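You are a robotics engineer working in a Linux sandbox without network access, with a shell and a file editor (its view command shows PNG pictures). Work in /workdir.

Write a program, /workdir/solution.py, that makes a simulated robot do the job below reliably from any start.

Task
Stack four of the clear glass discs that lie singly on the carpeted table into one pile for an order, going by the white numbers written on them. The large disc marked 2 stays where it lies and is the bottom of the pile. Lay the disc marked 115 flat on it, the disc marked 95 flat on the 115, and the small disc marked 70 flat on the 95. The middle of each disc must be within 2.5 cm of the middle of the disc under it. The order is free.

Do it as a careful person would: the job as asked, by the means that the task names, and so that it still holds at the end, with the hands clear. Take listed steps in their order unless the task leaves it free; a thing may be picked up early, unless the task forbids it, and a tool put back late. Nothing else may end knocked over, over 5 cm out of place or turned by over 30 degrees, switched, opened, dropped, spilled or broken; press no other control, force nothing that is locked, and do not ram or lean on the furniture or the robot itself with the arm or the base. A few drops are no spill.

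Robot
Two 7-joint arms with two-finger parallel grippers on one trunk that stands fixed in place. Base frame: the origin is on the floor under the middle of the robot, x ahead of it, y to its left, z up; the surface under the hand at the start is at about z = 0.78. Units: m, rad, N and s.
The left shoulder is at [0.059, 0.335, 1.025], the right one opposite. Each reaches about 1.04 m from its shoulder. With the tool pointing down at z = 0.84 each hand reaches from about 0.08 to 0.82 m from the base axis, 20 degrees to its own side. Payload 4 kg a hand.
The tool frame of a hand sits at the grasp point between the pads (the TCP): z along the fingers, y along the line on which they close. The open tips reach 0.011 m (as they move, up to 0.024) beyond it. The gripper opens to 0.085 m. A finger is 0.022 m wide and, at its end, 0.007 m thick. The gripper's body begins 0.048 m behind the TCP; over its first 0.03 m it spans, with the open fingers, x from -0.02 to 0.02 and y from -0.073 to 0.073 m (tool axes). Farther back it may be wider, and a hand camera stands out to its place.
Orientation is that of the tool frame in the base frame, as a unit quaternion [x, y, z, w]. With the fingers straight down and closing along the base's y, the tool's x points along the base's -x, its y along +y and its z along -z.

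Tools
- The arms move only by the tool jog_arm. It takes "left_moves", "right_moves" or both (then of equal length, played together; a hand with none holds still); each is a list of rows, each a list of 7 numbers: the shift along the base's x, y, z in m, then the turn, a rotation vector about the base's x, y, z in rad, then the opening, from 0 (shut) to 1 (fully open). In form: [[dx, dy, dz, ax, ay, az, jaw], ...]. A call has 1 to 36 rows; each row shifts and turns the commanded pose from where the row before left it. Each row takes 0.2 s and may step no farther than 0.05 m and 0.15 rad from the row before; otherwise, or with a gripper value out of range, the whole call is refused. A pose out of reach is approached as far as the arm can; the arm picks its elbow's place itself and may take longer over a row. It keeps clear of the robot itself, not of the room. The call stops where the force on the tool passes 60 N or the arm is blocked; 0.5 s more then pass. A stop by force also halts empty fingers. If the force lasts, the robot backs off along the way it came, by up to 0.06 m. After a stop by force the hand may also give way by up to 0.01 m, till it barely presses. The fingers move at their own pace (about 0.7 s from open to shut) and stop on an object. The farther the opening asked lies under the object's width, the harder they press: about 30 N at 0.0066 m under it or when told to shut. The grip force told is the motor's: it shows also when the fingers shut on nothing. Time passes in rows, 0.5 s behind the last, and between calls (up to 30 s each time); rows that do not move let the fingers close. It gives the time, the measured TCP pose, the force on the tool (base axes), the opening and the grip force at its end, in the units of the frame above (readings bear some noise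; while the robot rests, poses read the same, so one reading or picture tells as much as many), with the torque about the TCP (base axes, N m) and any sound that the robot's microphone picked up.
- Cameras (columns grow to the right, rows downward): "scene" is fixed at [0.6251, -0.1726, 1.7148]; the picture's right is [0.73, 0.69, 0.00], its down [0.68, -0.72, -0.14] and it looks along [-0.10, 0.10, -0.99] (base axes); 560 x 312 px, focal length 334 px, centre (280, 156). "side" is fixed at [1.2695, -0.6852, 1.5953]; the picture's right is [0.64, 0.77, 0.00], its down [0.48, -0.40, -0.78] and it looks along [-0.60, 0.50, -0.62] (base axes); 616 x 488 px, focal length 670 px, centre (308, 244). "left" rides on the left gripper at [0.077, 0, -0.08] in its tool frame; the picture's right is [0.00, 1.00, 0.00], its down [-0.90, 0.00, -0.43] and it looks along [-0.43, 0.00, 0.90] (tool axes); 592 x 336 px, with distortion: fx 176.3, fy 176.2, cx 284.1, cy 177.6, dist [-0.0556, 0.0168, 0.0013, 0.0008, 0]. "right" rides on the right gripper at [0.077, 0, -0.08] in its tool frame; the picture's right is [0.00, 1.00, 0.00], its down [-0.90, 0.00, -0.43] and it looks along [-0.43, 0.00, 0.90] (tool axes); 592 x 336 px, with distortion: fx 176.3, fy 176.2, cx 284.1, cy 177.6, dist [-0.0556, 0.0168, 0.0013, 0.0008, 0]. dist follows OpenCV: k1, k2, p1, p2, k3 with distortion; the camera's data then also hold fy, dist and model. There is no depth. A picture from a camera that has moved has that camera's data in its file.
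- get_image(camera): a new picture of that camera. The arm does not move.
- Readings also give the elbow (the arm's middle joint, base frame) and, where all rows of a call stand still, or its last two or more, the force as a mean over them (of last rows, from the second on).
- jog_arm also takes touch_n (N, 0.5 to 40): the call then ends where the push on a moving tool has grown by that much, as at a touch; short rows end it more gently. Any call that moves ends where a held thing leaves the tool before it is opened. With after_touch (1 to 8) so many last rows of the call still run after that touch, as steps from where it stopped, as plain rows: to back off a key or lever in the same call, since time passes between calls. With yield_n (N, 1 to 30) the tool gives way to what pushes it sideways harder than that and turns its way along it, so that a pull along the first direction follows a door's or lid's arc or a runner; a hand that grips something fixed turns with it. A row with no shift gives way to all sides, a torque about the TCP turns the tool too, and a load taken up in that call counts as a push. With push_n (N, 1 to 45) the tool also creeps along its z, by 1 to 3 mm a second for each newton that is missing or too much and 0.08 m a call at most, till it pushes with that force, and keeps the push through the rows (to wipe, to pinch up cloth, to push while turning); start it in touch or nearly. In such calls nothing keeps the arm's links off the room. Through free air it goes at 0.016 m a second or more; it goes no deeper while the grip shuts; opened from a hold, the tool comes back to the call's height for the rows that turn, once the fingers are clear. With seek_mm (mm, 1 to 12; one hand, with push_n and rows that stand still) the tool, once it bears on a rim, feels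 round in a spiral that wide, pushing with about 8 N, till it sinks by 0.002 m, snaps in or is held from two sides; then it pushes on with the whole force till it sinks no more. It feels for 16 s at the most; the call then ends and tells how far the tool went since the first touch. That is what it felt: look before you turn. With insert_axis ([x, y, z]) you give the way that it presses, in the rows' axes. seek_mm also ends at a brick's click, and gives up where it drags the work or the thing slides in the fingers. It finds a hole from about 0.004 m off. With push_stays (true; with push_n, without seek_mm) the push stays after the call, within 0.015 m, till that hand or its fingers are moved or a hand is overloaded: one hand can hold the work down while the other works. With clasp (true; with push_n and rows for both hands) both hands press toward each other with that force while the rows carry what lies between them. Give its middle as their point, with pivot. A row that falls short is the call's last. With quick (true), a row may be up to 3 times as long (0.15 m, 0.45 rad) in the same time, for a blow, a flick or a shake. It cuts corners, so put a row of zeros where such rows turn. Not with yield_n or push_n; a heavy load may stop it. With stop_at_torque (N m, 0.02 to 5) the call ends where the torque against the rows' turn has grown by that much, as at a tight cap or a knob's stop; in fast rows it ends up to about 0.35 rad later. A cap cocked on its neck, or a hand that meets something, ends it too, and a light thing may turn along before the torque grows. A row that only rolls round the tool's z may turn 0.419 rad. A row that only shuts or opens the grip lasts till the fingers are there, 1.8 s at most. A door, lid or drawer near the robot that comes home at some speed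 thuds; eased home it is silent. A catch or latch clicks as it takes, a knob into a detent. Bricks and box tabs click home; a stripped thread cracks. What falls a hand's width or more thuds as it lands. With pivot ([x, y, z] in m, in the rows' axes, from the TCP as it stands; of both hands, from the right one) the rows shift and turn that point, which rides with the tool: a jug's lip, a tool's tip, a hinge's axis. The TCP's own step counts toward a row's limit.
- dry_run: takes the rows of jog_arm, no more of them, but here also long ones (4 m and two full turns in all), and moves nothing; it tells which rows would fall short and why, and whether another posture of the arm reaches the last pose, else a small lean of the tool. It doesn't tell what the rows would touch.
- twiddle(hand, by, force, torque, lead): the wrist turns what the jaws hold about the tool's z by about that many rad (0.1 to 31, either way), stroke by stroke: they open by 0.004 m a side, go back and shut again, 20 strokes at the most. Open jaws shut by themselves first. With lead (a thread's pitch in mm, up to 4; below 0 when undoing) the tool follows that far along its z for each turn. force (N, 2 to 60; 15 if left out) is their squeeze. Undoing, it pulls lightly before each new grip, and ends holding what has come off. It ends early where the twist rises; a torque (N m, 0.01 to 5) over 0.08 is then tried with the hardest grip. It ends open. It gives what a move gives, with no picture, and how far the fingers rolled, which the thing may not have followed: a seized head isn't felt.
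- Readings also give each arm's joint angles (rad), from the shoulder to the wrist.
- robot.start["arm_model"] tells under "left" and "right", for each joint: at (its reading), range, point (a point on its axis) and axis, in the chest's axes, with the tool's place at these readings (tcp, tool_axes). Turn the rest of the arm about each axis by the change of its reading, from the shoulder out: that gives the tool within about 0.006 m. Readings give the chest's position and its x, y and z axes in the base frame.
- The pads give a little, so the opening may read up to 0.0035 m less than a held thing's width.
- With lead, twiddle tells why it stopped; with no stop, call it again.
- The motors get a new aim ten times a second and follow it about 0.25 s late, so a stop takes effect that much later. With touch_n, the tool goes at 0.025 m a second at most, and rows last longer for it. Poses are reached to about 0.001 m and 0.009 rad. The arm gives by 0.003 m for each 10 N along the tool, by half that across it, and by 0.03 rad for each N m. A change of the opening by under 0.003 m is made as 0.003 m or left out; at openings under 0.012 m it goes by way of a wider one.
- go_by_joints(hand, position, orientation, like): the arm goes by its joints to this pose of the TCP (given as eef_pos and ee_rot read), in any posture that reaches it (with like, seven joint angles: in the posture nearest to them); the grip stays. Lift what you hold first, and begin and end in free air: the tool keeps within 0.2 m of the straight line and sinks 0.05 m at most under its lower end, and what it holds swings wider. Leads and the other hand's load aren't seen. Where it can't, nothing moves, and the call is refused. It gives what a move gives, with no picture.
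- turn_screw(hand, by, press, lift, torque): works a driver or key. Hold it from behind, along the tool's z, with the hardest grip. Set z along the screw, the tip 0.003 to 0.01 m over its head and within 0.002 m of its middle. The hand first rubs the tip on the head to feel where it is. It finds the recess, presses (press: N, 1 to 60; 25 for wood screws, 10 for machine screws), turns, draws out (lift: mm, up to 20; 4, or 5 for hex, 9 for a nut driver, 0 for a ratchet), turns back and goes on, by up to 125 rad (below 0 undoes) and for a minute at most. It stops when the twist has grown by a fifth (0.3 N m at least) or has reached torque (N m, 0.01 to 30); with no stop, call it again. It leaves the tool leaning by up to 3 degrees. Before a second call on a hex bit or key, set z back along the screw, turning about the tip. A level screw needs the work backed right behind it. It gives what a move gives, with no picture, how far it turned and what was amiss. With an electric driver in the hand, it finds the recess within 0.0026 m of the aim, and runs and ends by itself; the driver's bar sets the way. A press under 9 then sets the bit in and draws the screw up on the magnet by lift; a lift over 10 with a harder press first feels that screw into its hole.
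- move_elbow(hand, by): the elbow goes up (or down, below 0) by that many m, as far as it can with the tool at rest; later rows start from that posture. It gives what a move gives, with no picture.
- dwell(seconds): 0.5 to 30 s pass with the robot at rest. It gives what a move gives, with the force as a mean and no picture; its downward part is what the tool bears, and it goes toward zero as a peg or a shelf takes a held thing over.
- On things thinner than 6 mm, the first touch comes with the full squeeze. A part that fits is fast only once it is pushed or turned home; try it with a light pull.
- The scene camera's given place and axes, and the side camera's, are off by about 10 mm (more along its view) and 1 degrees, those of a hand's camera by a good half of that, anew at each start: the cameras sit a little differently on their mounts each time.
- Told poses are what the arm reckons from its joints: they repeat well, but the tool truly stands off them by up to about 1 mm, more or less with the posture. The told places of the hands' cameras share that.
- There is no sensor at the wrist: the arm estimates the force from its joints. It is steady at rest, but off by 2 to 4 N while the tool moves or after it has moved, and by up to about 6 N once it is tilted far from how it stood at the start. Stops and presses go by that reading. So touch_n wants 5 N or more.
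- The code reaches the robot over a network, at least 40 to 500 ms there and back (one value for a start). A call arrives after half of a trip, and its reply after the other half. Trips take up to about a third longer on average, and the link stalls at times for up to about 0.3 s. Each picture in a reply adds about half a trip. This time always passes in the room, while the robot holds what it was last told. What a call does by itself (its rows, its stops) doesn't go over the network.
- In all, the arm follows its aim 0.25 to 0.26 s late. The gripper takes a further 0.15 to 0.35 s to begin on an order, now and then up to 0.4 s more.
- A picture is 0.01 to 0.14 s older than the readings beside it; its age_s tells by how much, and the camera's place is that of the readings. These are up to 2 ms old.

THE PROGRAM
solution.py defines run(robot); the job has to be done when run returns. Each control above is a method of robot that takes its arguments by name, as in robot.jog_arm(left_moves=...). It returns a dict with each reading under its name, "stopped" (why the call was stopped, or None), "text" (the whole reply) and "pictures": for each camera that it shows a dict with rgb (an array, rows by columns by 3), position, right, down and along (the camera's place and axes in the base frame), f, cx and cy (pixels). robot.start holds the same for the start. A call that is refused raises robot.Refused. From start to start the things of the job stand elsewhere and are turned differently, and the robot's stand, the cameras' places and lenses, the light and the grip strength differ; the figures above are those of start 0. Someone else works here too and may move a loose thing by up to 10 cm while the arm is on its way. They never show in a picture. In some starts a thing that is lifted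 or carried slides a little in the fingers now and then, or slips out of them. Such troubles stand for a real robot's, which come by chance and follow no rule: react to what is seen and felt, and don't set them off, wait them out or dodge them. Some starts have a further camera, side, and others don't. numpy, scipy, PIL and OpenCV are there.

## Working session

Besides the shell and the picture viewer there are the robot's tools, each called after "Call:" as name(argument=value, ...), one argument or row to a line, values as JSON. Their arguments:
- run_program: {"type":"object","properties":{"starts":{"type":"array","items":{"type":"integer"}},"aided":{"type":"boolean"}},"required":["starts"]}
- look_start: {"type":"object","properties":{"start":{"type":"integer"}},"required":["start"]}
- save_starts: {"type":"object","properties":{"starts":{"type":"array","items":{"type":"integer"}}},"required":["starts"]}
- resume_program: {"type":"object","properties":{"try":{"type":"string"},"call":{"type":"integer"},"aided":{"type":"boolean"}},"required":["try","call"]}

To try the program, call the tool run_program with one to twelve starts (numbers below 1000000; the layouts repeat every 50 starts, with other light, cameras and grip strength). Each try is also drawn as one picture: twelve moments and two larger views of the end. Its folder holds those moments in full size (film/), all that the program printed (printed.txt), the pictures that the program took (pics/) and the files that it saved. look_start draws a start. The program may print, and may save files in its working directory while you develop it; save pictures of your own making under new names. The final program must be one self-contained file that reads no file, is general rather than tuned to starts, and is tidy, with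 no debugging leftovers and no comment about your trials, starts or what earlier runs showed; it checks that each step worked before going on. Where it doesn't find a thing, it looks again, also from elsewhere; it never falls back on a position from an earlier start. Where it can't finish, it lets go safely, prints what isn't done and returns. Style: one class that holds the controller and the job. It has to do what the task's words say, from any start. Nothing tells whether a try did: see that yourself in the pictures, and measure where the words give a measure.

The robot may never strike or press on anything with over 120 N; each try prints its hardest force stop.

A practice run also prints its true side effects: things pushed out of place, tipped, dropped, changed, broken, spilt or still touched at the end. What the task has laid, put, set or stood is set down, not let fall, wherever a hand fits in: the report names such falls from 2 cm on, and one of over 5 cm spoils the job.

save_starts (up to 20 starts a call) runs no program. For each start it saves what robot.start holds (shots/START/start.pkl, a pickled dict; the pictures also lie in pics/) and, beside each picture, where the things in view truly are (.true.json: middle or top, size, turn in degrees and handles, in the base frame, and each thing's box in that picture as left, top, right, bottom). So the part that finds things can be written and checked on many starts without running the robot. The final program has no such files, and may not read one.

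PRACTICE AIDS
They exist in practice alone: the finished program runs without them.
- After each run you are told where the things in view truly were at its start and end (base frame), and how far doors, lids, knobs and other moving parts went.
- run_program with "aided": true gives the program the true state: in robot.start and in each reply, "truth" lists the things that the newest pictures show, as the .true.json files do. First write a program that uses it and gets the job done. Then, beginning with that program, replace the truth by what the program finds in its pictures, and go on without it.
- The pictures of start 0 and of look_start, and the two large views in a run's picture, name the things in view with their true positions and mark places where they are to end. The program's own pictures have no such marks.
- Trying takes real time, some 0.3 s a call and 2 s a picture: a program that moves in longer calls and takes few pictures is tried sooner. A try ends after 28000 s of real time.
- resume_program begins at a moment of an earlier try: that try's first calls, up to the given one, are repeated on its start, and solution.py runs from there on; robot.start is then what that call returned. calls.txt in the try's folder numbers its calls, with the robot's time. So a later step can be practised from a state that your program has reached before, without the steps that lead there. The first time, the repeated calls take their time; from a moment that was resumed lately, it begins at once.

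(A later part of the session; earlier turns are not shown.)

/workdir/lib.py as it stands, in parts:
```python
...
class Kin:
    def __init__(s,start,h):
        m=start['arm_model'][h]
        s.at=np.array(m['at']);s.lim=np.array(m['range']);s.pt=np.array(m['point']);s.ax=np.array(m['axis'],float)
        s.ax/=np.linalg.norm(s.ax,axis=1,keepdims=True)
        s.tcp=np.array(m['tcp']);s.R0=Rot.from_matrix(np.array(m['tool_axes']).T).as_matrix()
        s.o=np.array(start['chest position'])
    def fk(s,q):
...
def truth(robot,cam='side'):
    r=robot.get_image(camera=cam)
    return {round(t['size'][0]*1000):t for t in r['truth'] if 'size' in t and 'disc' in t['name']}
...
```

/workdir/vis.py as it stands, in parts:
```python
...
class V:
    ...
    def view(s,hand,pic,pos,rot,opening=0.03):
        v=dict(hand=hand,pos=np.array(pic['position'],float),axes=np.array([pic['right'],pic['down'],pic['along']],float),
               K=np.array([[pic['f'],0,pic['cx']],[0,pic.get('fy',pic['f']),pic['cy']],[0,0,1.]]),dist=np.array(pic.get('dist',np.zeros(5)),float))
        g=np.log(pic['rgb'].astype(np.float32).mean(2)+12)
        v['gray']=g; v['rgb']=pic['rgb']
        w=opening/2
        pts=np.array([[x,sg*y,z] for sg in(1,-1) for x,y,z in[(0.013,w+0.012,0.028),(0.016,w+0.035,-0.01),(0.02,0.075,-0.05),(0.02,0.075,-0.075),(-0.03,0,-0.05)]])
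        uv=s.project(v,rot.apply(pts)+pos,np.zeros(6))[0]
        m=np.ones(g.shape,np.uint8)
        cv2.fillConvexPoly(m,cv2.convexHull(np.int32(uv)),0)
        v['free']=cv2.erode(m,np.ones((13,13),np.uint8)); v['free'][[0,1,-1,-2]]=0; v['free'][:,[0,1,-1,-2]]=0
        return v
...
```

```bash
mkdir -p /workdir/dev && cd /workdir && cat > final.py <<'E'
"""Stack four clear glass discs into one pile, going by the numbers written on them.

The hand cameras are calibrated against the carpet and then find each disc by its rim and number.
A disc that lies out of reach is slid nearer with a fingertip. The wide discs are clasped at the
rim between both hands, the small one is taken by one gripper. Each action is chosen from a fresh
look at all discs, so a disc that was moved or has slipped is simply dealt with again.
"""
import itertools

import cv2
import numpy as np
from scipy.optimize import least_squares
from scipy.spatial.transform import Rotation

# The discs from the bottom of the pile up. Lengths are in m unless stated.
PILE = ("2", "115", "95", "70")
RADIUS = {"2": 0.068, "115": 0.0575, "95": 0.0475, "70": 0.035}
THICKNESS = 0.005
CENTRED = 0.018
MAX_ACTIONS = 40

# Pen strokes of the written numbers, in mm about the middle of the disc.
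STROKES = {
    "2": [[(-6.5, 7.7), (0, 10.3), (5.5, 11.5), (5.5, 9), (0, -1), (-5, -11), (0, -8), (3, -7.3),
           (6.5, -8.5)]],
    "115": [[(-15.5, 2.7), (-12, 5.8), (-11.5, 0), (-10.3, -5.5)],
            [(-5.7, 2.5), (-2, 5.8), (-1.4, 0), (-0.3, -5.5)],
            [(15.7, 5.5), (11, 4.5), (7, 2.7), (5.3, 0.2), (9.5, -0.5), (11.5, -2.3), (10, -3.8),
             (7.7, -4.2)]],
    "95": [[(-6.5, 11), (-8.5, 14), (-11.5, 14.8), (-15, 13.3), (-16.2, 10.3), (-15, 7.5),
            (-12, 6.8), (-7, 8.5)],
           [(-3.7, 11.7), (-6, 6), (-7, 0), (-7.6, -6.7)],
           [(18, 12.3), (12, 10.8), (6, 8.3), (3, 4.7), (9, 3.7), (12, 1), (10.5, -0.8),
            (6.3, -1.2)]],
    "70": [[(-14.5, 6), (-9, 5.5), (-3.3, 6), (-5.7, 0), (-6.8, -5.3)],
           [(4.7, 6.5), (9, 6.7), (12, 4.7), (13, 1.3), (11, -3), (7.3, -4.7), (4.3, -2.7),
            (3.2, 1), (4.7, 6.5)]],
}

# The table and the part of it that is searched.
TABLE = 0.78
AREA = np.array([(0.25, -0.6), (1.05, 0.6)])
TRAVEL_HEIGHT = TABLE + 0.09

# The robot.
SIDE = {"left": 1, "right": -1}
UP = np.array([0.0, 0.0, 1.0])
WRIST_TO_TCP = 0.3095
EASY_REACH, FULL_REACH = 0.70, 0.727
MAX_OPENING = 0.085
FINGER_WIDTH, FINGER_THICKNESS = 0.022, 0.007

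# The clasp between both hands: each touches the rim with the edges of its two fingers.
CLASP_OPENING, SEATED_OPENING = 0.034, 0.028
CLASP_LEAN = 0.06
CLASP_GAP = 0.006
CLASP_FORCE = 10.0
CARRY_CLEARANCE = 0.012


class DiscStacker:
    """Controller and job: motion, sight, planning, handling, and the loop that ties them."""

    def __init__(self, robot):
        self.robot = robot
        self.reading = robot.start
        chest = np.array(robot.start["chest position"])
        self.shoulder = {hand: chest + robot.start["arm_model"][hand]["point"][1] for hand in SIDE}
        self.opening = {hand: CLASP_OPENING for hand in SIDE}
        self.mount = {hand: np.zeros(6) for hand in SIDE}
        self.glyphs = {name: self.draw_glyphs(name) for name in PILE}
        self.at = {}
        self.identified = set()
        self.table_edge = None

    # ------------------------------------------------------------------ motion

    def position(self, hand):
        return np.array(self.reading[f"{hand}_eef_pos"])

    def rotation(self, hand):
        return Rotation.from_quat(self.reading[f"{hand}_ee_rot"])

    def force(self, hand):
        return np.array(self.reading[f"{hand}_force"])

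    @staticmethod
    def facing(hand, turn=0.0, lean=0.0):
        """Fingers down and camera outward, turned about the vertical, tips leaning inward."""
        return Rotation.from_euler("ZY", [turn - SIDE[hand] * np.pi / 2, np.pi - lean])

    @staticmethod
    def finger_corners(opening):
        """The corners of both fingertips in the tool frame; they swing out as the jaws shut."""
        length = np.sqrt(0.057 ** 2 - (opening / 2 - 0.005) ** 2) - 0.032
        across = (opening / 2, opening / 2 + FINGER_THICKNESS)
        return np.array([(sx * FINGER_WIDTH / 2, sy * y, length)
                         for sx in (1, -1) for sy in (1, -1) for y in across])

    def fingertip(self, rotation, opening):
        """From the TCP to the middle of the lowest part of the fingers."""
        corners = rotation.apply(self.finger_corners(opening))
        lowest = corners[:, 2].min()
        return np.append(corners[corners[:, 2] < lowest + 0.002, :2].mean(0), lowest)

    def tip_height(self, hand):
        tip = self.fingertip(self.rotation(hand), self.reading[f"{hand}_opening"])
        return self.position(hand)[2] + tip[2] - TABLE

    def arm_span(self, hand, position, rotation):
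        """Shoulder-to-wrist distance, and how far the last joint is from the end of its turn."""
        arm = position - WRIST_TO_TCP * rotation.apply(UP) - self.shoulder[hand]
        back = rotation.apply([-1, 0, 0])
        twist = np.arctan2(arm[..., 1], arm[..., 0]) - np.arctan2(back[1], back[0])
        return np.linalg.norm(arm, axis=-1), SIDE[hand] * twist % (2 * np.pi)

    def lean_to_reach(self, hand, pivots, offset, rotation):
        """The least lean about the pivots that brings the TCP, at an offset, within reach."""
        far = max(pivots, key=lambda pivot: np.linalg.norm(pivot - self.shoulder[hand]))
        axis = np.cross(far - self.shoulder[hand], UP)
        for angle in np.radians(np.arange(0, 47, 2)):
            lean = Rotation.from_rotvec(axis / np.linalg.norm(axis) * angle)
            span = self.arm_span(hand, np.array(pivots) + lean.apply(offset), lean * rotation)[0]
            if span.max() < EASY_REACH:
                break
        return lean

    def shift(self, shifts, turns=None, step=0.04, rest=0, **options):
        """Shift and turn the hands together in a straight line. False if it was cut short."""
        motion = {hand: np.r_[shift, turns[hand] if turns else np.zeros(3)]
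                  for hand, shift in shifts.items()}
        count = max(max(np.linalg.norm(m[:3]) / step, np.linalg.norm(m[3:]) / 0.1, 1)
                    for m in motion.values())
        count = int(np.ceil(count - 1e-6))
        shares = [1 / count] * count + [0.0] * rest
        for first in range(0, len(shares), 36):
            rows = {f"{hand}_moves": [[*(m * share).tolist(), self.opening[hand] / MAX_OPENING]
                                      for share in shares[first:first + 36]]
                    for hand, m in motion.items()}
            self.reading = self.robot.jog_arm(**rows, **options)
            if self.reading["stopped"]:
                return False
        return True

    def set_jaws(self, hands, opening):
        self.opening.update({hand: opening for hand in hands})
        self.shift({hand: np.zeros(3) for hand in hands}, rest=5)

    def is_at(self, hand, pose):
        return (np.linalg.norm(pose[0] - self.position(hand)) < 0.004
                and (pose[1] * self.rotation(hand).inv()).magnitude() < 0.03)

    def move(self, poses, **options):
        """Take the hands straight to their (position, rotation). True if they got there."""
        shifts = {hand: pose[0] - self.position(hand) for hand, pose in poses.items()}
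        turns = {hand: (pose[1] * self.rotation(hand).inv()).as_rotvec()
                 for hand, pose in poses.items()}
        return (self.shift(shifts, turns, **options)
                and all(self.is_at(hand, pose) for hand, pose in poses.items()))

    def swing(self, hand, position, rotation):
        """Go by the joints into the elbow-up posture, with room for the wrist to turn."""
        arm = position - WRIST_TO_TCP * rotation.apply(UP) - self.shoulder[hand]
        twist = self.arm_span(hand, position, rotation)[1]
        like = [-SIDE[hand] * np.arctan2(arm[1], arm[0]), 0.8, 0, 1.4, 0, 0.95, twist - np.pi]
        self.reading = self.robot.go_by_joints(
            hand=hand, position=position.tolist(), orientation=rotation.as_quat().tolist(),
            like=[float(angle) for angle in like])

    def parked(self, hand):
        return np.array([0.52, SIDE[hand] * 0.31, TABLE + 0.16]), self.facing(hand)

    def rise(self):
        low = {hand: UP * (TRAVEL_HEIGHT - self.position(hand)[2]) for hand in SIDE
               if self.position(hand)[2] < TRAVEL_HEIGHT - 0.015}
        if low:
            self.shift(low, step=0.02)

    def travel(self, poses):
        """Go through free air to the poses; a hand without one keeps out of the way."""
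        self.rise()
        poses = {hand: poses.get(hand) or self.parked(hand) for hand in SIDE}
        if self.move(poses, rest=1) or self.move(poses, rest=1):
            return True
        self.move({hand: self.parked(hand) for hand in SIDE})
        for hand in SIDE:
            self.swing(hand, *self.parked(hand))
        return self.move(poses, rest=1) or self.move(poses, rest=1)

    def feel_down(self, hands, lowest):
        """Lower each hand by millimetres until it stalls, then 3 mm under its aim.

        False if a fingertip gets below the given height over the table without that.
        """
        trail = {hand: [self.position(hand)[2]] for hand in hands}
        while True:
            free = [hand for hand, z in trail.items() if len(z) < 4 or z[-4] - z[-1] > 0.001]
            if not free:
                return True
            if any(self.tip_height(hand) < lowest for hand in free):
                return False
            self.shift({hand: -0.001 * UP for hand in free})
            for hand in free:
                trail[hand].append(self.position(hand)[2])

    def ease_off(self, hands, gap):
        """Raise hands that press on a surface until they are the gap above it."""
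        goal = {hand: self.position(hand)[2] + gap for hand in hands}
        self.shift({hand: (0.002 + gap) * UP for hand in hands})
        for _ in range(8):
            low = [hand for hand in hands if self.position(hand)[2] < goal[hand] - 0.0003]
            if not low:
                return
            self.shift({hand: 0.0005 * UP for hand in low})

    def come_down(self, poses, above):
        """Travel over the poses and descend to the given height above them."""
        return (self.travel({hand: (np.append(p[:2], TRAVEL_HEIGHT), r)
                             for hand, (p, r) in poses.items()})
                and self.move({hand: (p + (above + 0.015) * UP, r)
                               for hand, (p, r) in poses.items()}, step=0.015)
                and self.move({hand: (p + above * UP, r)
                               for hand, (p, r) in poses.items()}, step=0.004))

    # ------------------------------------------------------------------ cameras

    def photo(self, hand):
        """A picture of a hand's camera, with its thin bright lines and its unobstructed part."""
        self.reading = self.robot.get_image(camera=hand)
        picture = self.reading["pictures"][hand]
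        gray = np.log(picture["rgb"].astype(np.float32).mean(2) + 12)
        detail = cv2.GaussianBlur(gray, (0, 0), 0.6) - cv2.GaussianBlur(gray, (0, 0), 1.8)
        grain = np.sqrt(cv2.GaussianBlur(np.minimum(detail ** 2, 0.003), (0, 0), 14))
        view = {
            "hand": hand, "gray": gray, "lines": np.clip(detail / (grain + 0.002), -1.5, 3.0),
            "origin": np.array(picture["position"], float),
            "axes": np.array([picture["right"], picture["down"], picture["along"]], float),
            "focal": np.array([picture["f"], picture.get("fy", picture["f"])]),
            "centre": np.array([picture["cx"], picture["cy"]]),
            "dist": picture.get("dist", np.zeros(5)),
        }
        half = self.reading[f"{hand}_opening"] / 2
        outline = [(0.013, half + 0.012, 0.028), (0.016, half + 0.035, -0.01),
                   (0.02, 0.075, -0.05), (0.02, 0.075, -0.075), (-0.03, 0, -0.05)]
        gripper = self.rotation(hand).apply([(x, s * y, z) for x, y, z in outline for s in (1, -1)])
        pixels = self.project(view, gripper + self.position(hand), np.zeros(6))[0]
        free = np.zeros(gray.shape, np.uint8)
        free[2:-2, 2:-2] = 1
        hidden = cv2.fillConvexPoly(np.zeros_like(free), cv2.convexHull(np.int32(pixels)), 1)
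        view["free"] = free & (1 - cv2.dilate(hidden, np.ones((13, 13), np.uint8)))
        return view

    def camera(self, view, mount=None):
        """Place and axes of a view's camera, corrected for how it sits on its mount."""
        mount = self.mount[view["hand"]] if mount is None else mount
        return (view["origin"] + mount[3:] @ view["axes"],
                Rotation.from_rotvec(mount[:3]).as_matrix() @ view["axes"])

    def project(self, view, points, mount=None):
        """Pixels and camera coordinates of points in the base frame."""
        origin, axes = self.camera(view, mount)
        local = (points - origin) @ axes.T
        depth = np.maximum(local[..., 2], 1e-3)
        x, y = (np.clip(local[..., k] / depth, -4, 4) for k in (0, 1))
        k1, k2, p1, p2, k3 = view["dist"]
        r2 = x * x + y * y
        radial = 1 + r2 * (k1 + r2 * (k2 + r2 * k3))
        bent = np.stack([x * radial + 2 * p1 * x * y + p2 * (r2 + 2 * x * x),
                         y * radial + 2 * p2 * x * y + p1 * (r2 + 2 * y * y)], -1)
        return bent * view["focal"] + view["centre"], local

    def sample(self, view, layer, points, coarsest=0.003):
        """A layer of the view at a 2-D array of points, and which of them it shows well."""
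        pixels, local = self.project(view, points)
        pixels = pixels.astype(np.float32)
        ray = self.camera(view)[0] - points
        pixel_size = np.sqrt(np.maximum(local[..., 2], 0) ** 3 / ray[..., 2]) / view["focal"][0]
        seen = ((cv2.remap(view["free"], pixels, None, cv2.INTER_NEAREST) > 0)
                & (local[..., 2] > 0.02) & (pixel_size < coarsest)
                & (np.hypot(ray[..., 0], ray[..., 1]) < 1.6 * ray[..., 2]))
        values = cv2.remap(view[layer], pixels, None, cv2.INTER_CUBIC,
                           borderMode=cv2.BORDER_REPLICATE)
        return values, seen

    @staticmethod
    def grid(low, high, z, cell):
        x, y = np.meshgrid(np.arange(low[0], high[0], cell), np.arange(low[1], high[1], cell),
                           indexing="ij")
        return np.stack([x, y, np.full_like(x, z)], -1)

    def look(self, spot, hand=None):
        """Photograph a spot on the table from as nearly straight above as the arm can."""
        hand = hand or ("left" if spot[1] > 0 else "right")
        pivot, rotation = np.append(spot, TABLE), self.facing(hand)
        offset = rotation.apply([-0.062, 0, -0.125])
        lean = self.lean_to_reach(hand, [pivot], offset, rotation)
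        self.travel({hand: (pivot + lean.apply(offset), lean * rotation)})
        return self.photo(hand)

    def match_carpet(self, views, search):
        """For pairs of views, the rays along which both see the same patches of carpet."""
        cell, half = 0.0015, 14
        ground, wide = self.grid(*AREA, TABLE, cell), half + search
        maps = []
        for view in views:
            image, seen = self.sample(view, "gray", ground, 0.0024)
            image = cv2.GaussianBlur(image, (0, 0), 0.8) - cv2.GaussianBlur(image, (0, 0), 4)
            whole = cv2.erode(np.uint8(seen), np.ones((33, 33), np.uint8), borderValue=0)
            maps.append((view, np.clip(image, -0.08, 0.08), whole[wide:-wide:20, wide:-wide:20]))
        pairs = []
        for (a, map_a, whole_a), (b, map_b, whole_b) in itertools.combinations(maps, 2):
            in_a, in_b = [], []
            for i, j in np.argwhere(whole_a & whole_b) * 20 + wide:
                score = cv2.matchTemplate(map_b[i - wide:i + wide + 1, j - wide:j + wide + 1],
                                          map_a[i - half:i + half + 1, j - half:j + half + 1],
                                          cv2.TM_CCOEFF_NORMED)
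                u, v = np.unravel_index(score.argmax(), score.shape)
                if score[u, v] > 0.5 and 0 < u < 2 * search and 0 < v < 2 * search:
                    du, dv = ((s[0] - s[2]) / (2 * (s[0] + s[2] - 2 * s[1]) - 1e-9)
                              for s in (score[u - 1:u + 2, v], score[u, v - 1:v + 2]))
                    in_a.append(ground[i, j])
                    in_b.append(ground[i, j] + cell * np.array([u + du - search, v + dv - search, 0]))
            if len(in_a) >= 4:
                pairs.append([(view, self.project(view, np.array(points))[1])
                              for view, points in ((a, in_a), (b, in_b))])
        return pairs

    def calibrate(self, views):
        """Find the cameras' mounts that make all views agree on the carpet. True if they do."""
        def misfit(mounts, pairs):
            def on_table(view, rays):
                origin, axes = self.camera(view, mounts[:6] if view["hand"] == "left" else mounts[6:])
                rays = rays @ axes
                return origin[:2] + rays[:, :2] * (TABLE - origin[2]) / rays[:, 2:]
            apart = [(on_table(*a) - on_table(*b)).ravel() / 0.0007 for a, b in pairs]
            return np.concatenate([mounts / np.repeat([0.02, 0.01, 0.02, 0.01], 3)] + apart)

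        for search, losses in ((18, ("soft_l1", "cauchy")), (4, ("cauchy",))):
            pairs = self.match_carpet(views, search)
            mounts = np.r_[self.mount["left"], self.mount["right"]]
            for loss in losses:
                mounts = least_squares(misfit, mounts, loss=loss, x_scale=0.005, max_nfev=30,
                                       args=(pairs,)).x
            self.mount = {"left": mounts[:6], "right": mounts[6:]}
        errors = np.linalg.norm(misfit(mounts, pairs)[12:].reshape(-1, 2), axis=1)
        self.cal_stats = (len(errors), float(np.median(errors)) * 0.7, float((errors < 2).mean()))
        return (errors < 2).sum() > max(100, len(errors) / 2)

    # ------------------------------------------------------------------ finding the discs

    def rim_guesses(self, views, radius, low, high, z, count):
        """Middles of the rings of this radius that stand out most at height z."""
        cell = 0.001
        plane = self.grid(low - radius, high + radius, z, cell)
        total, shown = np.zeros((2, *plane.shape[:2]), np.float32)
        for view in views:
            lines, seen = self.sample(view, "lines", plane)
            total += lines * seen
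            shown += seen
        size = int(radius / cell) + 6
        off_rim = np.hypot(*np.mgrid[-size:size + 1, -size:size + 1]) - radius / cell
        ring, halo = (np.exp(-0.5 * (off_rim / width) ** 2) for width in (0.9, 2.5))
        ring, halo = np.float32(ring / ring.sum()), np.float32(halo / halo.sum())
        score = cv2.filter2D(total / np.sqrt(np.maximum(shown, 1)), -1, ring - halo,
                             borderType=cv2.BORDER_CONSTANT)
        share = cv2.filter2D(np.float32(shown > 0), -1, ring, borderType=cv2.BORDER_CONSTANT)
        score *= (share > 0.3) / np.sqrt(np.maximum(share, 0.3))
        guesses = []
        for _ in range(count):
            i, j = np.unravel_index(score.argmax(), score.shape)
            guesses.append(plane[i, j])
            score[max(i - 12, 0):i + 13, max(j - 12, 0):j + 13] = -1
        return guesses

    def fit_rim(self, views, radius, guess):
        """Fit a rim, slightly oval if it leans, to the brightest line near the guess.

        Gives its middle, the share of the sightings that lie on it and the share of it in view.
        """
        sectors, offsets = 72, np.linspace(-0.004, 0.004, 33)
        angles = (np.arange(sectors * 6) + 0.5) * 2 * np.pi / (sectors * 6)
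        outward = np.stack([np.cos(angles), np.sin(angles), 0 * angles], -1)
        middles = outward.reshape(sectors, 6, 3).mean(1)

        def off_rim(rim, origins, rays):
            x, y = (origins[:, :2] + rays[:, :2] * (rim[2] - origins[:, 2:]) / rays[:, 2:] - rim[:2]).T
            angle = 2 * np.arctan2(y, x)
            return np.hypot(x, y) - radius - rim[3] * np.cos(angle) - rim[4] * np.sin(angle)

        def misfit(rim, origins, rays):
            return np.r_[off_rim(rim, origins, rays) / 0.0005, (rim[2] - guess[2]) / 0.002,
                         rim[3:] / 0.0005]

        rim = np.r_[guess, 0, 0]
        for _ in range(3):
            origins, rays, in_view = [], [], np.zeros(sectors, bool)
            for view in views:
                band = rim[:3] + outward[:, None] * (radius + offsets)[:, None]
                lines, seen = self.sample(view, "lines", band)
                seen = seen.reshape(sectors, -1).all(1)
                peaks = offsets[lines.reshape(sectors, 6, -1).mean(1).argmax(1)]
                origin = self.camera(view)[0]
                origins += [origin] * seen.sum()
                rays += list((rim[:3] + middles * (radius + peaks)[:, None] - origin)[seen])
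                in_view |= seen
            if len(rays) < 20:
                return guess, 0.0, 0.0
            sightings = np.array(origins), np.array(rays)
            rim = least_squares(misfit, rim, loss="cauchy", x_scale=0.001, args=sightings).x
        return rim[:3], np.mean(np.abs(off_rim(rim, *sightings)) < 0.0008), in_view.mean()

    def find_rims(self, views, name, low, high, count):
        """Rims of this disc's size, at any height it may lie at, the most convincing first."""
        radius = RADIUS[name] - 0.0006
        levels = range(PILE.index(name) + 1) if name in self.identified else [0]
        rims = [self.fit_rim(views, radius, guess) for level in levels
                for guess in self.rim_guesses(views, radius, low, high,
                                              TABLE + (level + 0.66) * THICKNESS, count)]
        return sorted(rims, key=lambda rim: (0.3 - rim[1]) * np.sqrt(rim[2]))

    @staticmethod
    def draw_glyphs(name):
        """The number as written, 2 pixels to the mm, turned in steps of 5 degrees."""
        glyphs = []
        for angle in np.radians(np.arange(0, 360, 5)):
            turn = np.array([[np.sin(angle), np.cos(angle)], [np.cos(angle), -np.sin(angle)]])
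            strokes = [np.int32((np.array(stroke) @ turn * 2 + 48) * 16) for stroke in STROKES[name]]
            ink = cv2.polylines(np.zeros((97, 97), np.uint8), strokes, False, 255, 4, cv2.LINE_AA, 4)
            glyphs.append(cv2.GaussianBlur(np.float32(ink), (0, 0), 1.5)
                          - cv2.GaussianBlur(np.float32(ink), (0, 0), 8))
        return glyphs

    def read_number(self, view, middle):
        """The number written about this middle, or None if none can be made out."""
        face = self.grid(middle - 0.027, middle + 0.0272, middle[2] + THICKNESS / 3, 0.0005)
        image = self.sample(view, "gray", face)[0]
        image = cv2.GaussianBlur(image, (0, 0), 1) - cv2.GaussianBlur(image, (0, 0), 8)
        score = {name: max(cv2.matchTemplate(image, glyph, cv2.TM_CCOEFF_NORMED).max()
                           for glyph in glyphs) for name, glyphs in self.glyphs.items()}
        self.last_scores = score
        best = max(score, key=score.get)
        return best if score[best] > 0.4 else None

    def sweep(self, shift=0.0):
        """Views of the whole working area."""
        spots = [(0.5, 0.2), (0.78, 0.2), (0.78, 0.05), (0.5, 0.05),
                 (0.5, -0.1), (0.78, -0.1), (0.78, -0.3), (0.5, -0.3)]
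        return [self.look(np.array([x + shift, y * (1 + 2 * shift)])) for x, y in spots]

    def survey(self):
        """Turn the hands to face each other, calibrate their cameras and find all discs."""
        self.set_jaws(SIDE, CLASP_OPENING)
        self.rise()
        views = []
        for turn, hand in itertools.product((np.pi, np.pi / 2, 0), SIDE):
            self.swing(hand, np.array([0.62, SIDE[hand] * 0.22, TABLE + 0.16]),
                       self.facing(hand, -SIDE[hand] * turn))
            self.robot.dwell(seconds=0.5)
            views.append(self.photo(hand))
        for shift in (0.0, 0.07, -0.07):
            views += self.sweep(shift)
            if self.calibrate(views):
                break
        else:
            raise RuntimeError("the cameras could not be calibrated on the carpet")
        for name in PILE:
            self.search(name, views)
        self.table_edge = min(self.at[name][0] - RADIUS[name] for name in PILE)

    def search(self, name, views=None):
        """Search the whole area for a disc, with new views if the given ones don't show it."""
        for shift in (0.0, 0.07, -0.07):
            views = views or self.sweep(shift)
            for middle, on_rim, _ in self.find_rims(views, name, *AREA, 4)[:3]:
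                if on_rim > 0.4 and self.inspect(name, middle[:2]):
                    return
            views = None
        raise RuntimeError(f"disc {name} was not found")

    def inspect(self, name, spot, view=None):
        """Look for a disc near a spot, from several places if need be, and note where it lies."""
        for aside in ((0, 0), (0.04, 0), (-0.04, 0), (0, 0.08), (0, -0.08), (0.1, 0), (-0.1, 0)):
            for _ in range(2):
                view = view or self.look(spot + aside)
                middle, on_rim, in_view = self.find_rims([view], name, spot - 0.12, spot + 0.12, 2)[0]
                moved = np.linalg.norm(middle[:2] - spot) > 0.025
                if on_rim > 0.6 and in_view > 0.6 and not moved and (
                        name in self.identified or self.read_number(view, middle) == name):
                    self.at[name] = middle[:2]
                    self.identified.add(name)
                    return view
                view = None
                if on_rim < 0.6 or not moved:
                    break
                spot = middle[:2]
        return None

    def refresh(self):
        """Look at every disc anew: the loose ones, the pile, and last the one that is next."""
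        count = self.stacked()
        view = before = None
        for name in PILE[:count:-1] + PILE[:count + 1]:
            shared = view if before and self.apart(name, before) < 0.03 else None
            view, before = self.inspect(name, self.at[name], shared), name
            if view is None:
                self.search(name)

    # ------------------------------------------------------------------ planning

    def apart(self, name, other):
        return np.linalg.norm(self.at[name] - self.at[other])

    def stacked(self):
        """How many discs, from the bottom up, lie as they should."""
        count = 1
        while count < len(PILE) and self.apart(PILE[count], PILE[count - 1]) < CENTRED:
            count += 1
        return count

    def clearance(self, name, points):
        """Distance from points to the nearest disc other than this one."""
        return np.min([np.linalg.norm(points - self.at[other], axis=-1) - RADIUS[other]
                       for other in PILE if other != name], axis=0)

    def grips(self, name):
        """Ways to take a disc, as the hands' open poses from the point of the table under it."""
        radius = RADIUS[name]
        for turn in np.radians([0, 10, -10, 20, -20]):
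            if 2 * radius < MAX_OPENING - 0.01:
                for hand in SIDE:
                    rotation = self.facing(hand, turn)
                    yield MAX_OPENING, {hand: (-self.fingertip(rotation, MAX_OPENING), rotation)}
            else:
                poses = {}
                for hand in SIDE:
                    rotation = self.facing(hand, turn, CLASP_LEAN)
                    out = self.clasp_span(name, CLASP_OPENING) / 2 + CLASP_GAP
                    offset = self.facing(hand, turn).apply([out, 0, 0])
                    poses[hand] = offset - self.fingertip(rotation, CLASP_OPENING)[2] * UP, rotation
                yield CLASP_OPENING, poses

    def clasp_span(self, name, opening):
        """Distance between both TCPs when all four fingers touch the rim."""
        edge = FINGER_WIDTH / 2 + self.finger_corners(opening)[0, 2] * CLASP_LEAN
        return 2 * (np.sqrt(RADIUS[name] ** 2 - (opening / 2) ** 2) + edge)

    def arm_slack(self, poses, spots):
        """How much reach and wrist turn the arms have to spare for a grip at these spots."""
        points = np.insert(spots, 2, TABLE, axis=-1)
        slack = []
        for hand, (offset, rotation) in poses.items():
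            span, twist = self.arm_span(hand, points + offset, rotation)
            slack += [FULL_REACH - span, 0.1 * (np.where(twist < 5, twist, 0) - 0.35)]
        return np.min(slack, axis=0)

    def drop_spot(self, name, poses):
        """The middle of the disc that this one goes on, or the nearest spot within reach."""
        spots = self.at[PILE[PILE.index(name) - 1]] - np.outer(np.arange(0, 0.04, 0.004), (1, 0))
        within = self.arm_slack(poses, spots) > 0
        return spots[within][0] if within.any() else None

    def grip_slack(self, name, grip, spots):
        """The room to spare, in m, for taking the disc with a grip at these spots."""
        opening, poses = grip
        drop = self.drop_spot(name, poses)
        if drop is None:
            return np.full(len(spots), -1.0)
        slack = [self.arm_slack(poses, spots) - 0.01, self.clearance(name, spots) - RADIUS[name]]
        for offset, rotation in poses.values():
            for corner in offset + rotation.apply(self.finger_corners(opening)):
                slack.append(self.clearance(name, spots + corner[:2]) - 0.005)
        return np.min(slack, axis=0)

    def can_slide(self, name, starts, ends):
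        """Whether straight slides keep clear of the other discs, or lead away from them."""
        starts, ends = np.broadcast_arrays(starts, ends)
        length = np.linalg.norm(ends - starts, axis=-1)
        first = self.clearance(name, starts)
        clear = np.ones(length.shape, bool)
        for share in np.linspace(0.05, 1, 20):
            needed = np.minimum(RADIUS[name] + 0.012, first + 0.5 * share * length)
            clear &= self.clearance(name, starts + share * (ends - starts)) >= needed
        return clear

    def plan_slide(self, name):
        """Where to slide a disc next on its way to a spot at which it can be taken."""
        here = self.at[name]
        low = (self.table_edge + 0.03, self.at[PILE[0]][1] - 0.3)
        field = self.grid(low, self.at[PILE[0]] + 0.3, 0, 0.005)[..., :2]
        spots, stops = field.reshape(-1, 2), field[::5, ::5].reshape(-1, 2)
        slack = np.max([self.grip_slack(name, grip, spots) for grip in self.grips(name)], axis=0)
        cost = (-6 * np.minimum(slack, 0.025) + 0.5 * np.linalg.norm(spots - self.at[PILE[0]], axis=1)
                + 3 * np.maximum(self.table_edge + RADIUS[name] - spots[:, 0], 0))
        spots, cost = spots[slack > 0.003], cost[slack > 0.003]
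        direct = np.where(self.can_slide(name, here, spots),
                          cost + np.linalg.norm(spots - here, axis=1), np.inf)
        if np.isfinite(direct).any():
            return spots[direct.argmin()]
        stops = stops[self.can_slide(name, here, stops)]
        best = np.argsort(cost)[:300]
        spots, cost = spots[best, None], cost[best, None]
        detour = np.where(self.can_slide(name, stops, spots), cost + np.linalg.norm(stops - here, axis=1)
                          + np.linalg.norm(spots - stops, axis=2), np.inf)
        if not np.isfinite(detour).any():
            raise RuntimeError(f"disc {name} can't be brought to where the hands can take it")
        return stops[detour.min(0).argmin()]

    # ------------------------------------------------------------------ handling

    def slide(self, name, goal):
        """Press lightly on a disc with the shut fingers and draw it toward the goal."""
        way = goal - self.at[name]
        length = np.linalg.norm(way)
        ahead = np.append(way / length, 0)
        length = min(length, 0.16)
        start = np.append(self.at[name], TABLE + THICKNESS) + 0.4 * RADIUS[name] * ahead
        ends = [start, start + length * ahead]
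        hand = "left" if ends[0][1] + ends[1][1] > 0 else "right"
        rotation = self.lean_to_reach(hand, ends, 0.025 * UP, self.facing(hand)) * self.facing(hand)
        overlaps = self.clearance(name, self.at[name]) < RADIUS[name]
        above = 0.006 + overlaps * PILE.index(name) * THICKNESS
        self.opening[hand] = 0.0
        if (self.come_down({hand: (start - self.fingertip(rotation, 0.0), rotation)}, above)
                and self.feel_down([hand], 0.001)):
            count = int(np.ceil(length / 0.02))
            sunk = -0.001
            for _ in range(count):
                height = self.position(hand)[2]
                if not self.shift({hand: ahead * length / count + sunk * UP}, step=0.005):
                    break
                sunk = self.position(hand)[2] - height
                self.at[name] = self.at[name] + ahead[:2] * length / count
        self.shift({hand: 0.015 * UP}, step=0.005)
        self.rise()
        self.opening[hand] = CLASP_OPENING

    def clasp_line(self):
        """Distance between both TCPs, and the level direction from the right one to the left."""
        line = (self.position("left") - self.position("right")) * (1, 1, 0)
        return np.linalg.norm(line), line / np.linalg.norm(line)

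    def spread(self, by, **options):
        across = self.clasp_line()[1]
        self.shift({hand: SIDE[hand] * by * across for hand in SIDE}, **options)

    def clasp(self, name):
        """Press both hands on the rim, then shut the jaws a little so that all fingers bear."""
        def squeeze():
            return (self.force("left") - self.force("right")) @ self.clasp_line()[1] / 2

        touching = self.clasp_span(name, CLASP_OPENING)
        self.spread((touching + 0.006 - self.clasp_line()[0]) / 2, step=0.002)
        unloaded = squeeze()
        for _ in range(10):
            if squeeze() - unloaded > CLASP_FORCE - 2 or self.clasp_line()[0] < touching - 0.005:
                break
            self.spread(-0.001)
        self.set_jaws(SIDE, SEATED_OPENING)

    def holds(self, name, hands):
        if len(hands) == 2:
            return abs(self.clasp_line()[0] - self.clasp_span(name, SEATED_OPENING)) < 0.004
        return abs(self.reading[f"{hands[0]}_opening"] - 2 * RADIUS[name]) < 0.004

    def let_go(self, hands):
        if len(hands) == 2:
            self.spread(0.013, step=0.002)
            self.opening.update({hand: CLASP_OPENING for hand in hands})
        else:
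            self.set_jaws(hands, MAX_OPENING)
        self.shift({hand: 0.015 * UP for hand in hands}, step=0.005)
        self.rise()
        self.opening.update({hand: CLASP_OPENING for hand in hands})

    def carry(self, name, grip):
        """Take a disc from the carpet and lay it on the pile."""
        opening, poses = grip
        hands = list(poses)
        self.opening.update({hand: opening for hand in hands})
        spot = np.append(self.at[name], TABLE)
        beside = (self.come_down({hand: (spot + offset, rotation)
                                  for hand, (offset, rotation) in poses.items()}, 0.008)
                  and self.feel_down(hands, -0.005)
                  and all(self.tip_height(hand) < THICKNESS / 2 for hand in hands))
        if not beside:
            self.rise()
            self.opening.update({hand: CLASP_OPENING for hand in hands})
            return
        if len(hands) == 2:
            self.ease_off(hands, 0.0012)
            self.clasp(name)
        else:
            swing_out = (self.finger_corners(2 * RADIUS[name]) - self.finger_corners(opening))[0, 2]
            self.ease_off(hands, swing_out + 0.0005)
            self.set_jaws(hands, 2 * RADIUS[name] - 0.007)
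        try:
            self.bring_over(name, hands, self.drop_spot(name, poses))
        finally:
            if self.holds(name, hands):
                self.feel_down(hands, -0.005)
                self.shift({hand: 0.002 * UP for hand in hands})
            self.let_go(hands)

    def bring_over(self, name, hands, drop):
        """Lift the disc and move it to just above the pile, for as long as it stays held."""
        def middle():
            return np.mean([self.position(hand)[:2] for hand in hands], axis=0)

        def go(shift, step):
            going = self.holds(name, hands) and self.shift({h: shift for h in hands}, step=step)
            self.at[name] = middle()
            return going

        if not go((PILE.index(name) * THICKNESS + CARRY_CLEARANCE) * UP, 0.004):
            return
        for remaining in range(int(np.linalg.norm(drop - middle()) / 0.05) + 1, 0, -1):
            if not go(np.append(drop - middle(), 0) / remaining, 0.008):
                return
        go(np.append(drop - middle(), 0.005 - CARRY_CLEARANCE), 0.003)

    # ------------------------------------------------------------------ the job

    def act(self):
        """Do the one thing that the discs, as just seen, call for."""
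        count = self.stacked()
        name, under = PILE[count], PILE[count - 1]
        for later in PILE[:count:-1]:
            if any(self.apart(later, piled) < RADIUS[later] + RADIUS[piled] for piled in PILE[:count]):
                return self.slide(later, self.plan_slide(later))
        if self.apart(name, under) < RADIUS[under] - 0.005:
            return self.slide(name, self.at[under])
        slack, grip = max(((min(self.grip_slack(name, grip, self.at[name][None])[0], 0.025), grip)
                           for grip in self.grips(name)), key=lambda choice: choice[0])
        if slack > 0:
            return self.carry(name, grip)
        return self.slide(name, self.plan_slide(name))

    def run(self):
        try:
            self.survey()
            for _ in range(MAX_ACTIONS):
                self.refresh()
                if self.stacked() == len(PILE):
                    break
                self.act()
            else:
                raise RuntimeError("too many tries")
            print("Stacked; mm off the disc below:", ", ".join(
                f"{name}: {1000 * self.apart(name, under):.0f}" for under, name in zip(PILE, PILE[1:])))
        except (RuntimeError, self.robot.Refused) as trouble:
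            left = PILE[self.stacked():] if len(self.at) == len(PILE) else PILE[1:]
            print(f"Not finished: {trouble}. Not known to lie on the pile: {', '.join(left) or 'none'}.")
        self.rise()
        self.move({hand: self.parked(hand) for hand in SIDE})


def run(robot):
    DiscStacker(robot).run()
E
cat > dev/wrap.py <<'E'
import sys, time, pickle, importlib, traceback
sys.path.insert(0,'/workdir')
import numpy as np
import final; importlib.reload(final)
from final import *
np.set_printoptions(linewidth=220,suppress=True,precision=4)
SZ={'2':136,'115':115,'95':95,'70':70}
class Dev(DiscStacker):
    def __init__(s,robot):
        s.f=open('log.txt','w'); s.views=[]; s.truth={}; s.acts=[]
        super().__init__(robot)
    def log(s,*a):
        print(f"[{s.reading['time_s']:.1f}]",*a,file=s.f,flush=True)
    def tr(s):
        for t in s.reading.get('truth') or []:
            if 'size' in t and 'disc' in t['name']:
                for k,v in SZ.items():
                    if round(t['size'][0]*1000)==v:
                        s.truth[k]=t
        return s.truth
    def shift(s,shifts,turns=None,step=0.04,rest=0,**o):
        ok=super().shift(shifts,turns,step,rest,**o)
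        txt=s.reading['text']
        extra=[l for l in txt.split('\n') if any(k in l for k in('short','reach','sound','left the','slip'))]
        s.log('  mv',*[f"{h[0]} d{np.round(np.array(shifts[h])*1000,1)} p{s.position(h)} F{s.force(h)} o{s.reading[h+'_opening']}" for h in shifts],s.reading['stopped'] or '',extra or '')
        return ok
    def swing(s,hand,p,r):
        super().swing(hand,p,r); s.log('SWING',hand,s.position(hand),s.reading[hand+'_joint angles'],s.reading['stopped'])
    def travel(s,poses):
        ok=super().travel(poses); s.log('travel',ok,*[s.reading[h+'_joint angles'] for h in SIDE]); return ok
    def photo(s,hand):
        v=super().photo(hand); s.tr()
        s.views.append(dict({k:x for k,x in v.items() if k not in('gray','lines')},rgb=s.reading['pictures'][hand]['rgb'],truth=dict(s.truth),t=s.reading['time_s'],at=dict(s.at)))
        return v
    def calibrate(s,views):
        t=time.process_time();ok=super().calibrate(views); s.log('CAL',ok,getattr(s,'cal_stats',None),s.mount['left']*1000,s.mount['right']*1000,round(time.process_time()-t,1)); return ok
    def find_rims(s,views,name,low,high,count):
        t=time.process_time();r=super().find_rims(views,name,low,high,count)
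        e=(r[0][0]-s.truth[name]['centre'])*1000 if name in s.truth else None
        s.log('RIM',name,'view',len(s.views)-1,'n',len(views),r[0][0],'hit %.2f cov %.2f'%r[0][1:],'err',None if e is None else np.round(e,1),'others',[round(float(x[1]),2) for x in r[1:] if np.linalg.norm(x[0][:2]-r[0][0][:2])>0.005],round(time.process_time()-t,1))
        return r
    def read_number(s,view,middle):
        n=super().read_number(view,middle); s.log('NUM',n,{k:round(float(v),2) for k,v in getattr(s,'last_scores',{}).items()}); return n
    def slide(s,name,goal):
        s.log('SLIDE',name,s.at[name],goal); s.acts.append('s'+name); super().slide(name,goal)
    def carry(s,name,grip):
        s.log('CARRY',name,s.at[name],{h:p[0] for h,p in grip[1].items()}); s.acts.append('c'+name); super().carry(name,grip)
    def feel_down(s,hands,lowest):
        ok=super().feel_down(hands,lowest); s.log('FELT',ok,[round(s.tip_height(h)*1000,1) for h in hands]); return ok
    def bring_over(s,name,hands,drop):
        if len(hands)==2: s.log('SPAN',round((s.clasp_line()[0]-s.clasp_span(name,SEATED_OPENING))*1000,1))
        super().bring_over(name,hands,drop)
        if 'truth' in s.reading:
            s.photo(hands[0]); s.log('HELD',s.holds(name,hands),s.truth.get(name),'drop',drop)
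        if len(hands)==2: s.log('SPAN',round((s.clasp_line()[0]-s.clasp_span(name,SEATED_OPENING))*1000,1))
    def go(s):
        try: s.run()
        except Exception: traceback.print_exc()
        print(' '.join(s.acts),'t',s.reading['time_s'],'pics',len(s.views))
        pickle.dump(dict(views=s.views,mount=s.mount),open('views.pkl','wb'))
E
cat > solution.py <<'E'
import sys; sys.path.insert(0,'/workdir/dev')
from wrap import *
def run(robot): Dev(robot).go()
E
python3 -c "
import final,pickle,numpy as np
class R: start=pickle.load(open('shots/0/start.pkl','rb'))
s=final.DiscStacker(R)
print(s.shoulder)
import time,json,glob
for k in range(30):
    T=json.load(open(glob.glob(f'shots/{k}/pics/*scene.true.json')[0]))
    T=T if isinstance(T,list) else T.get('things',T)
    d={round(t['size'][0]*1000):np.array(t['centre'][:2]) for t in T if 'size' in t and 'disc' in t['name']}
    s.at={'2':d[136],'115':d[115],'95':d[95],'70':d[70]}
    s.table_edge=min(s.at[n][0]-final.RADIUS[n] for n in final.PILE)
    out=[]
    def slide(n,g):
        w=g-s.at[n];L=np.linalg.norm(w);s.at[n]=s.at[n]+w/L*min(L,0.16);out.append(f's{n} {L:.2f}->{np.round(s.at[n],3)}')
    def carry(n,g):
        out.append(f'c{n} sl{s.grip_slack(n,g,s.at[n][None])[0]*1000:.0f}');s.at[n]=s.at['2'].copy()
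    s.slide=slide;s.carry=carry
    t=time.time()
    while s.stacked()<4: s.act()
    print(k,s.at['2'],out,round(time.time()-t,1))
"
```

```text
{'left': array([0.0593, 0.3356, 1.0247]), 'right': array([ 0.0561, -0.3335,  1.0247])}
0 [0.53 0.  ] ['s115 0.10->[ 0.572 -0.21 ]', 'c115 sl27', 's95 0.04->[0.662 0.095]', 'c95 sl25', 's70 0.11->[ 0.687 -0.06 ]', 'c70 sl25'] 0.2
1 [ 0.587 -0.034] ['s115 0.08->[ 0.589 -0.214]', 'c115 sl22', 'c95 sl45', 's70 0.17->[ 0.716 -0.103]', 'c70 sl14'] 0.1
2 [0.532 0.04 ] ['c115 sl24', 's95 0.08->[0.589 0.2  ]', 'c95 sl22', 's70 0.09->[0.679 0.04 ]', 'c70 sl25'] 0.1
3 [ 0.606 -0.006] ['s115 0.11->[ 0.603 -0.191]', 'c115 sl26', 's95 0.03->[0.598 0.164]', 'c95 sl25', 's70 0.18->[ 0.718 -0.087]', 'c70 sl7'] 0.2
4 [0.63 0.05] ['s115 0.09->[ 0.643 -0.14 ]', 'c115 sl26', 'c95 sl3', 's70 0.17->[0.728 0.136]', 'c70 sl15'] 0.1
5 [ 0.531 -0.022] ['s115 0.11->[ 0.603 -0.192]', 'c115 sl25', 'c95 sl3', 's70 0.14->[ 0.688 -0.062]', 'c70 sl25'] 0.1
6 [ 0.567 -0.033] ['s115 0.12->[ 0.559 -0.223]', 'c115 sl28', 'c95 sl35', 's70 0.06->[ 0.714 -0.133]', 'c70 sl25'] 0.1
7 [ 0.592 -0.036] ['s115 0.16->[ 0.59  -0.217]', 'c115 sl20', 'c95 sl13', 's70 0.12->[ 0.704 -0.106]', 'c70 sl25'] 0.1
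8 [ 0.58 -0.05] ['s115 0.15->[ 0.577 -0.23 ]', 'c115 sl19', 'c95 sl26', 's70 0.08->[ 0.707 -0.11 ]', 'c70 sl25'] 0.1
9 [0.53 0.  ] ['s115 0.04->[ 0.547 -0.235]', 'c115 sl28', 'c95 sl1', 's70 0.12->[ 0.677 -0.04 ]', 'c70 sl26'] 0.1
10 [0.58 0.  ] ['s115 0.10->[ 0.602 -0.195]', 'c115 sl25', 'c95 sl11', 's70 0.14->[ 0.692 -0.075]', 'c70 sl26'] 0.1
11 [0.63 0.  ] ['s115 0.09->[ 0.617 -0.18 ]', 'c115 sl21', 's95 0.19->[0.637 0.159]', 'c95 sl11', 's70 0.15->[ 0.707 -0.11 ]', 'c70 sl25'] 0.2
12 [0.63 0.  ] ['s115 0.13->[ 0.617 -0.18 ]', 'c115 sl21', 's95 0.09->[0.607 0.175]', 'c95 sl25', 's70 0.18->[ 0.728 -0.101]', 'c70 sl2'] 0.2
13 [ 0.594 -0.059] ['s115 0.07->[ 0.581 -0.234]', 'c115 sl15', 'c95 sl4', 's70 0.16->[ 0.711 -0.124]', 'c70 sl25'] 0.1
14 [ 0.58 -0.05] ['s115 0.15->[ 0.577 -0.23 ]', 'c115 sl19', 's95 0.04->[0.697 0.015]', 'c95 sl17', 's70 0.07->[ 0.707 -0.115]', 'c70 sl26'] 0.2
15 [0.58 0.  ] ['s115 0.08->[ 0.567 -0.215]', 'c115 sl27', 'c95 sl36', 's70 0.14->[ 0.692 -0.07 ]', 'c70 sl25'] 0.2
16 [ 0.613 -0.032] ['s115 0.15->[ 0.573 -0.212]', 'c115 sl25', 'c95 sl38', 's70 0.16->[ 0.708 -0.122]', 'c70 sl25'] 0.2
17 [ 0.501 -0.004] ['s115 0.07->[ 0.538 -0.244]', 'c115 sl28', 'c95 sl27', 's70 0.09->[ 0.693 -0.074]', 'c70 sl25'] 0.1
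18 [0.53 0.  ] ['s115 0.07->[ 0.567 -0.215]', 'c115 sl27', 'c95 sl1', 's70 0.09->[ 0.672 -0.03 ]', 'c70 sl26'] 0.1
19 [0.38 0.  ] ['c115 sl41', 'c95 sl36', 'c70 sl30'] 0.0
20 [0.58  0.027] ['s115 0.07->[ 0.635 -0.153]', 'c115 sl25', 'c95 sl35', 's70 0.12->[ 0.685 -0.053]', 'c70 sl25'] 0.2
21 [0.63 0.  ] ['s115 0.15->[ 0.617 -0.18 ]', 'c115 sl21', 'c95 sl18', 's70 0.20->[ 0.743 -0.096]', 's70 0.04->[ 0.707 -0.11 ]', 'c70 sl25'] 0.2
22 [0.628 0.04 ] ['s115 0.08->[ 0.64  -0.145]', 'c115 sl25', 'c95 sl27', 's70 0.19->[0.74  0.117]', 's70 0.03->[0.715 0.135]', 'c70 sl25'] 0.2
23 [0.58 0.05] ['c115 sl26', 's95 0.14->[0.582 0.215]', 'c95 sl18', 's70 0.16->[0.711 0.102]', 'c70 sl21'] 0.1
24 [0.58 0.  ] ['s115 0.13->[ 0.61  -0.185]', 'c115 sl25', 'c95 sl5', 's70 0.04->[ 0.695 -0.08 ]', 'c70 sl26'] 0.2
25 [ 0.53 -0.05] ['s115 0.12->[ 0.55  -0.235]', 'c115 sl26', 'c95 sl30', 's70 0.06->[ 0.695 -0.08 ]', 'c70 sl26'] 0.2
26 [0.58 0.  ] ['s115 0.15->[ 0.612 -0.18 ]', 'c115 sl27', 's95 0.04->[0.582 0.17 ]', 'c95 sl26', 's70 0.13->[ 0.692 -0.07 ]', 'c70 sl25'] 0.2
27 [ 0.58 -0.05] ['s115 0.11->[ 0.577 -0.23 ]', 'c115 sl19', 'c95 sl18', 's70 0.11->[ 0.707 -0.11 ]', 'c70 sl25'] 0.1
28 [0.58 0.  ] ['c115 sl1', 's95 0.06->[0.612 0.165]', 'c95 sl24', 's70 0.19->[ 0.719 -0.067]', 's70 0.03->[ 0.692 -0.075]', 'c70 sl26'] 0.2
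29 [0.63 0.  ] ['s115 0.11->[ 0.617 -0.18 ]', 'c115 sl21', 's95 0.11->[0.612 0.17 ]', 'c95 sl22', 's70 0.20->[ 0.743 -0.095]', 's70 0.04->[ 0.707 -0.11 ]', 'c70 sl25'] 0.3
```

Call:
run_program(
  starts=[0],
  aided=true,
)

```text
start 0: the program crashed; ended at 8 s after 4 calls; force stops 0; side effects: none; picture: runs/008_start0/film.png
truly, at the start (base frame, m): raw glass disc middle [0.618, -0.301, 0.782], turned -134.0 degrees; raw glass disc middle [0.53, 0.0, 0.782], turned -90.0 degrees; seamed glass disc middle [0.682, 0.129, 0.782], turned 64.0 degrees; seamed glass disc middle [0.798, -0.058, 0.782], turned 0.0 degrees
truly, at the end (base frame, m): raw glass disc middle [0.618, -0.301, 0.782], turned -134.0 degrees; raw glass disc middle [0.53, 0.0, 0.782], turned -90.0 degrees; seamed glass disc middle [0.682, 0.129, 0.782], turned 64.0 degrees; seamed glass disc middle [0.798, -0.058, 0.782], turned 0.0 degrees; raw glass disc middle [0.87, 0.464, 0.792], turned -10.0 degrees; raw glass disc middle [0.87, 0.467, 0.787], turned -50.0 degrees; paint marker middle [0.96, 0.31, 0.789], turned -15.0 degrees; raw glass disc middle [0.87, 0.47, 0.782], turned -90.0 degrees
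Traceback (most recent call last):
  File "/workdir/dev/wrap.py", line 57, in go
    try: s.run()
         ~~~~~^^
  File "/workdir/final.py", line 740, in run
    self.survey()
    ~~~~~~~~~~~^^
  File "/workdir/final.py", line 459, in survey
    views.append(self.photo(hand))
                 ~~~~~~~~~~^^^^^^
  File "/workdir/dev/wrap.py", line 32, in photo
    v=super().photo(hand); s.tr()
  File "/workdir/final.py", line 242, in photo
    half = self.reading[f"{hand}_opening"] / 2
           ~~~~~~~~~~~~^^^^^^^^^^^^^^^^^^^
KeyError: 'left_opening'
Traceback (most recent call last):
  File "solution.py", line 3, in run
    def run(robot): Dev(robot).go()
                    ~~~~~~~~~~~~~^^
  File "/workdir/dev/wrap.py", line 59, in go
    print(' '.join(s.acts),'t',s.reading['time_s'],'pics',len(s.views))
                               ~~~~~~~~~^^^^^^^^^^
KeyError: 'time_s'
```

```bash
cd /workdir && python3 - <<'E'
s=open('final.py').read()
s=s.replace('''        self.reading = self.robot.get_image(camera=hand)
        picture = self.reading["pictures"][hand]
''','''        self.reading = self.robot.dwell(seconds=0.5)
        picture = self.robot.get_image(camera=hand)["pictures"][hand]
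''')
s=s.replace('''            self.robot.dwell(seconds=0.5)
            views.append''','''            views.append''')
s=s.replace("if self.move(poses, rest=1) or self.move(poses, rest=1):","if self.move(poses) or self.move(poses):").replace("return self.move(poses, rest=1) or self.move(poses, rest=1)","return self.move(poses) or self.move(poses)")
open('final.py','w').write(s)
s=open('dev/wrap.py').read()
s=s.replace("""        super().__init__(robot)
""","""        super().__init__(robot)
        gi=robot.get_image
        def get_image(**k):
            s.img=gi(**k); return s.img
        s.robot=Proxy(robot,get_image)
""").replace("class Dev(","""class Proxy:
    def __init__(s,r,gi): s.r=r; s.get_image=gi
    def __getattr__(s,k): return getattr(s.r,k)
class Dev(""").replace("s.reading.get('truth')","s.img.get('truth')").replace("s.reading['pictures'][hand]['rgb']","s.img['pictures'][hand]['rgb']").replace("if 'truth' in s.reading:","if 'truth' in s.robot.start:")
open('dev/wrap.py','w').write(s)
E
```

```text
(no output)
```

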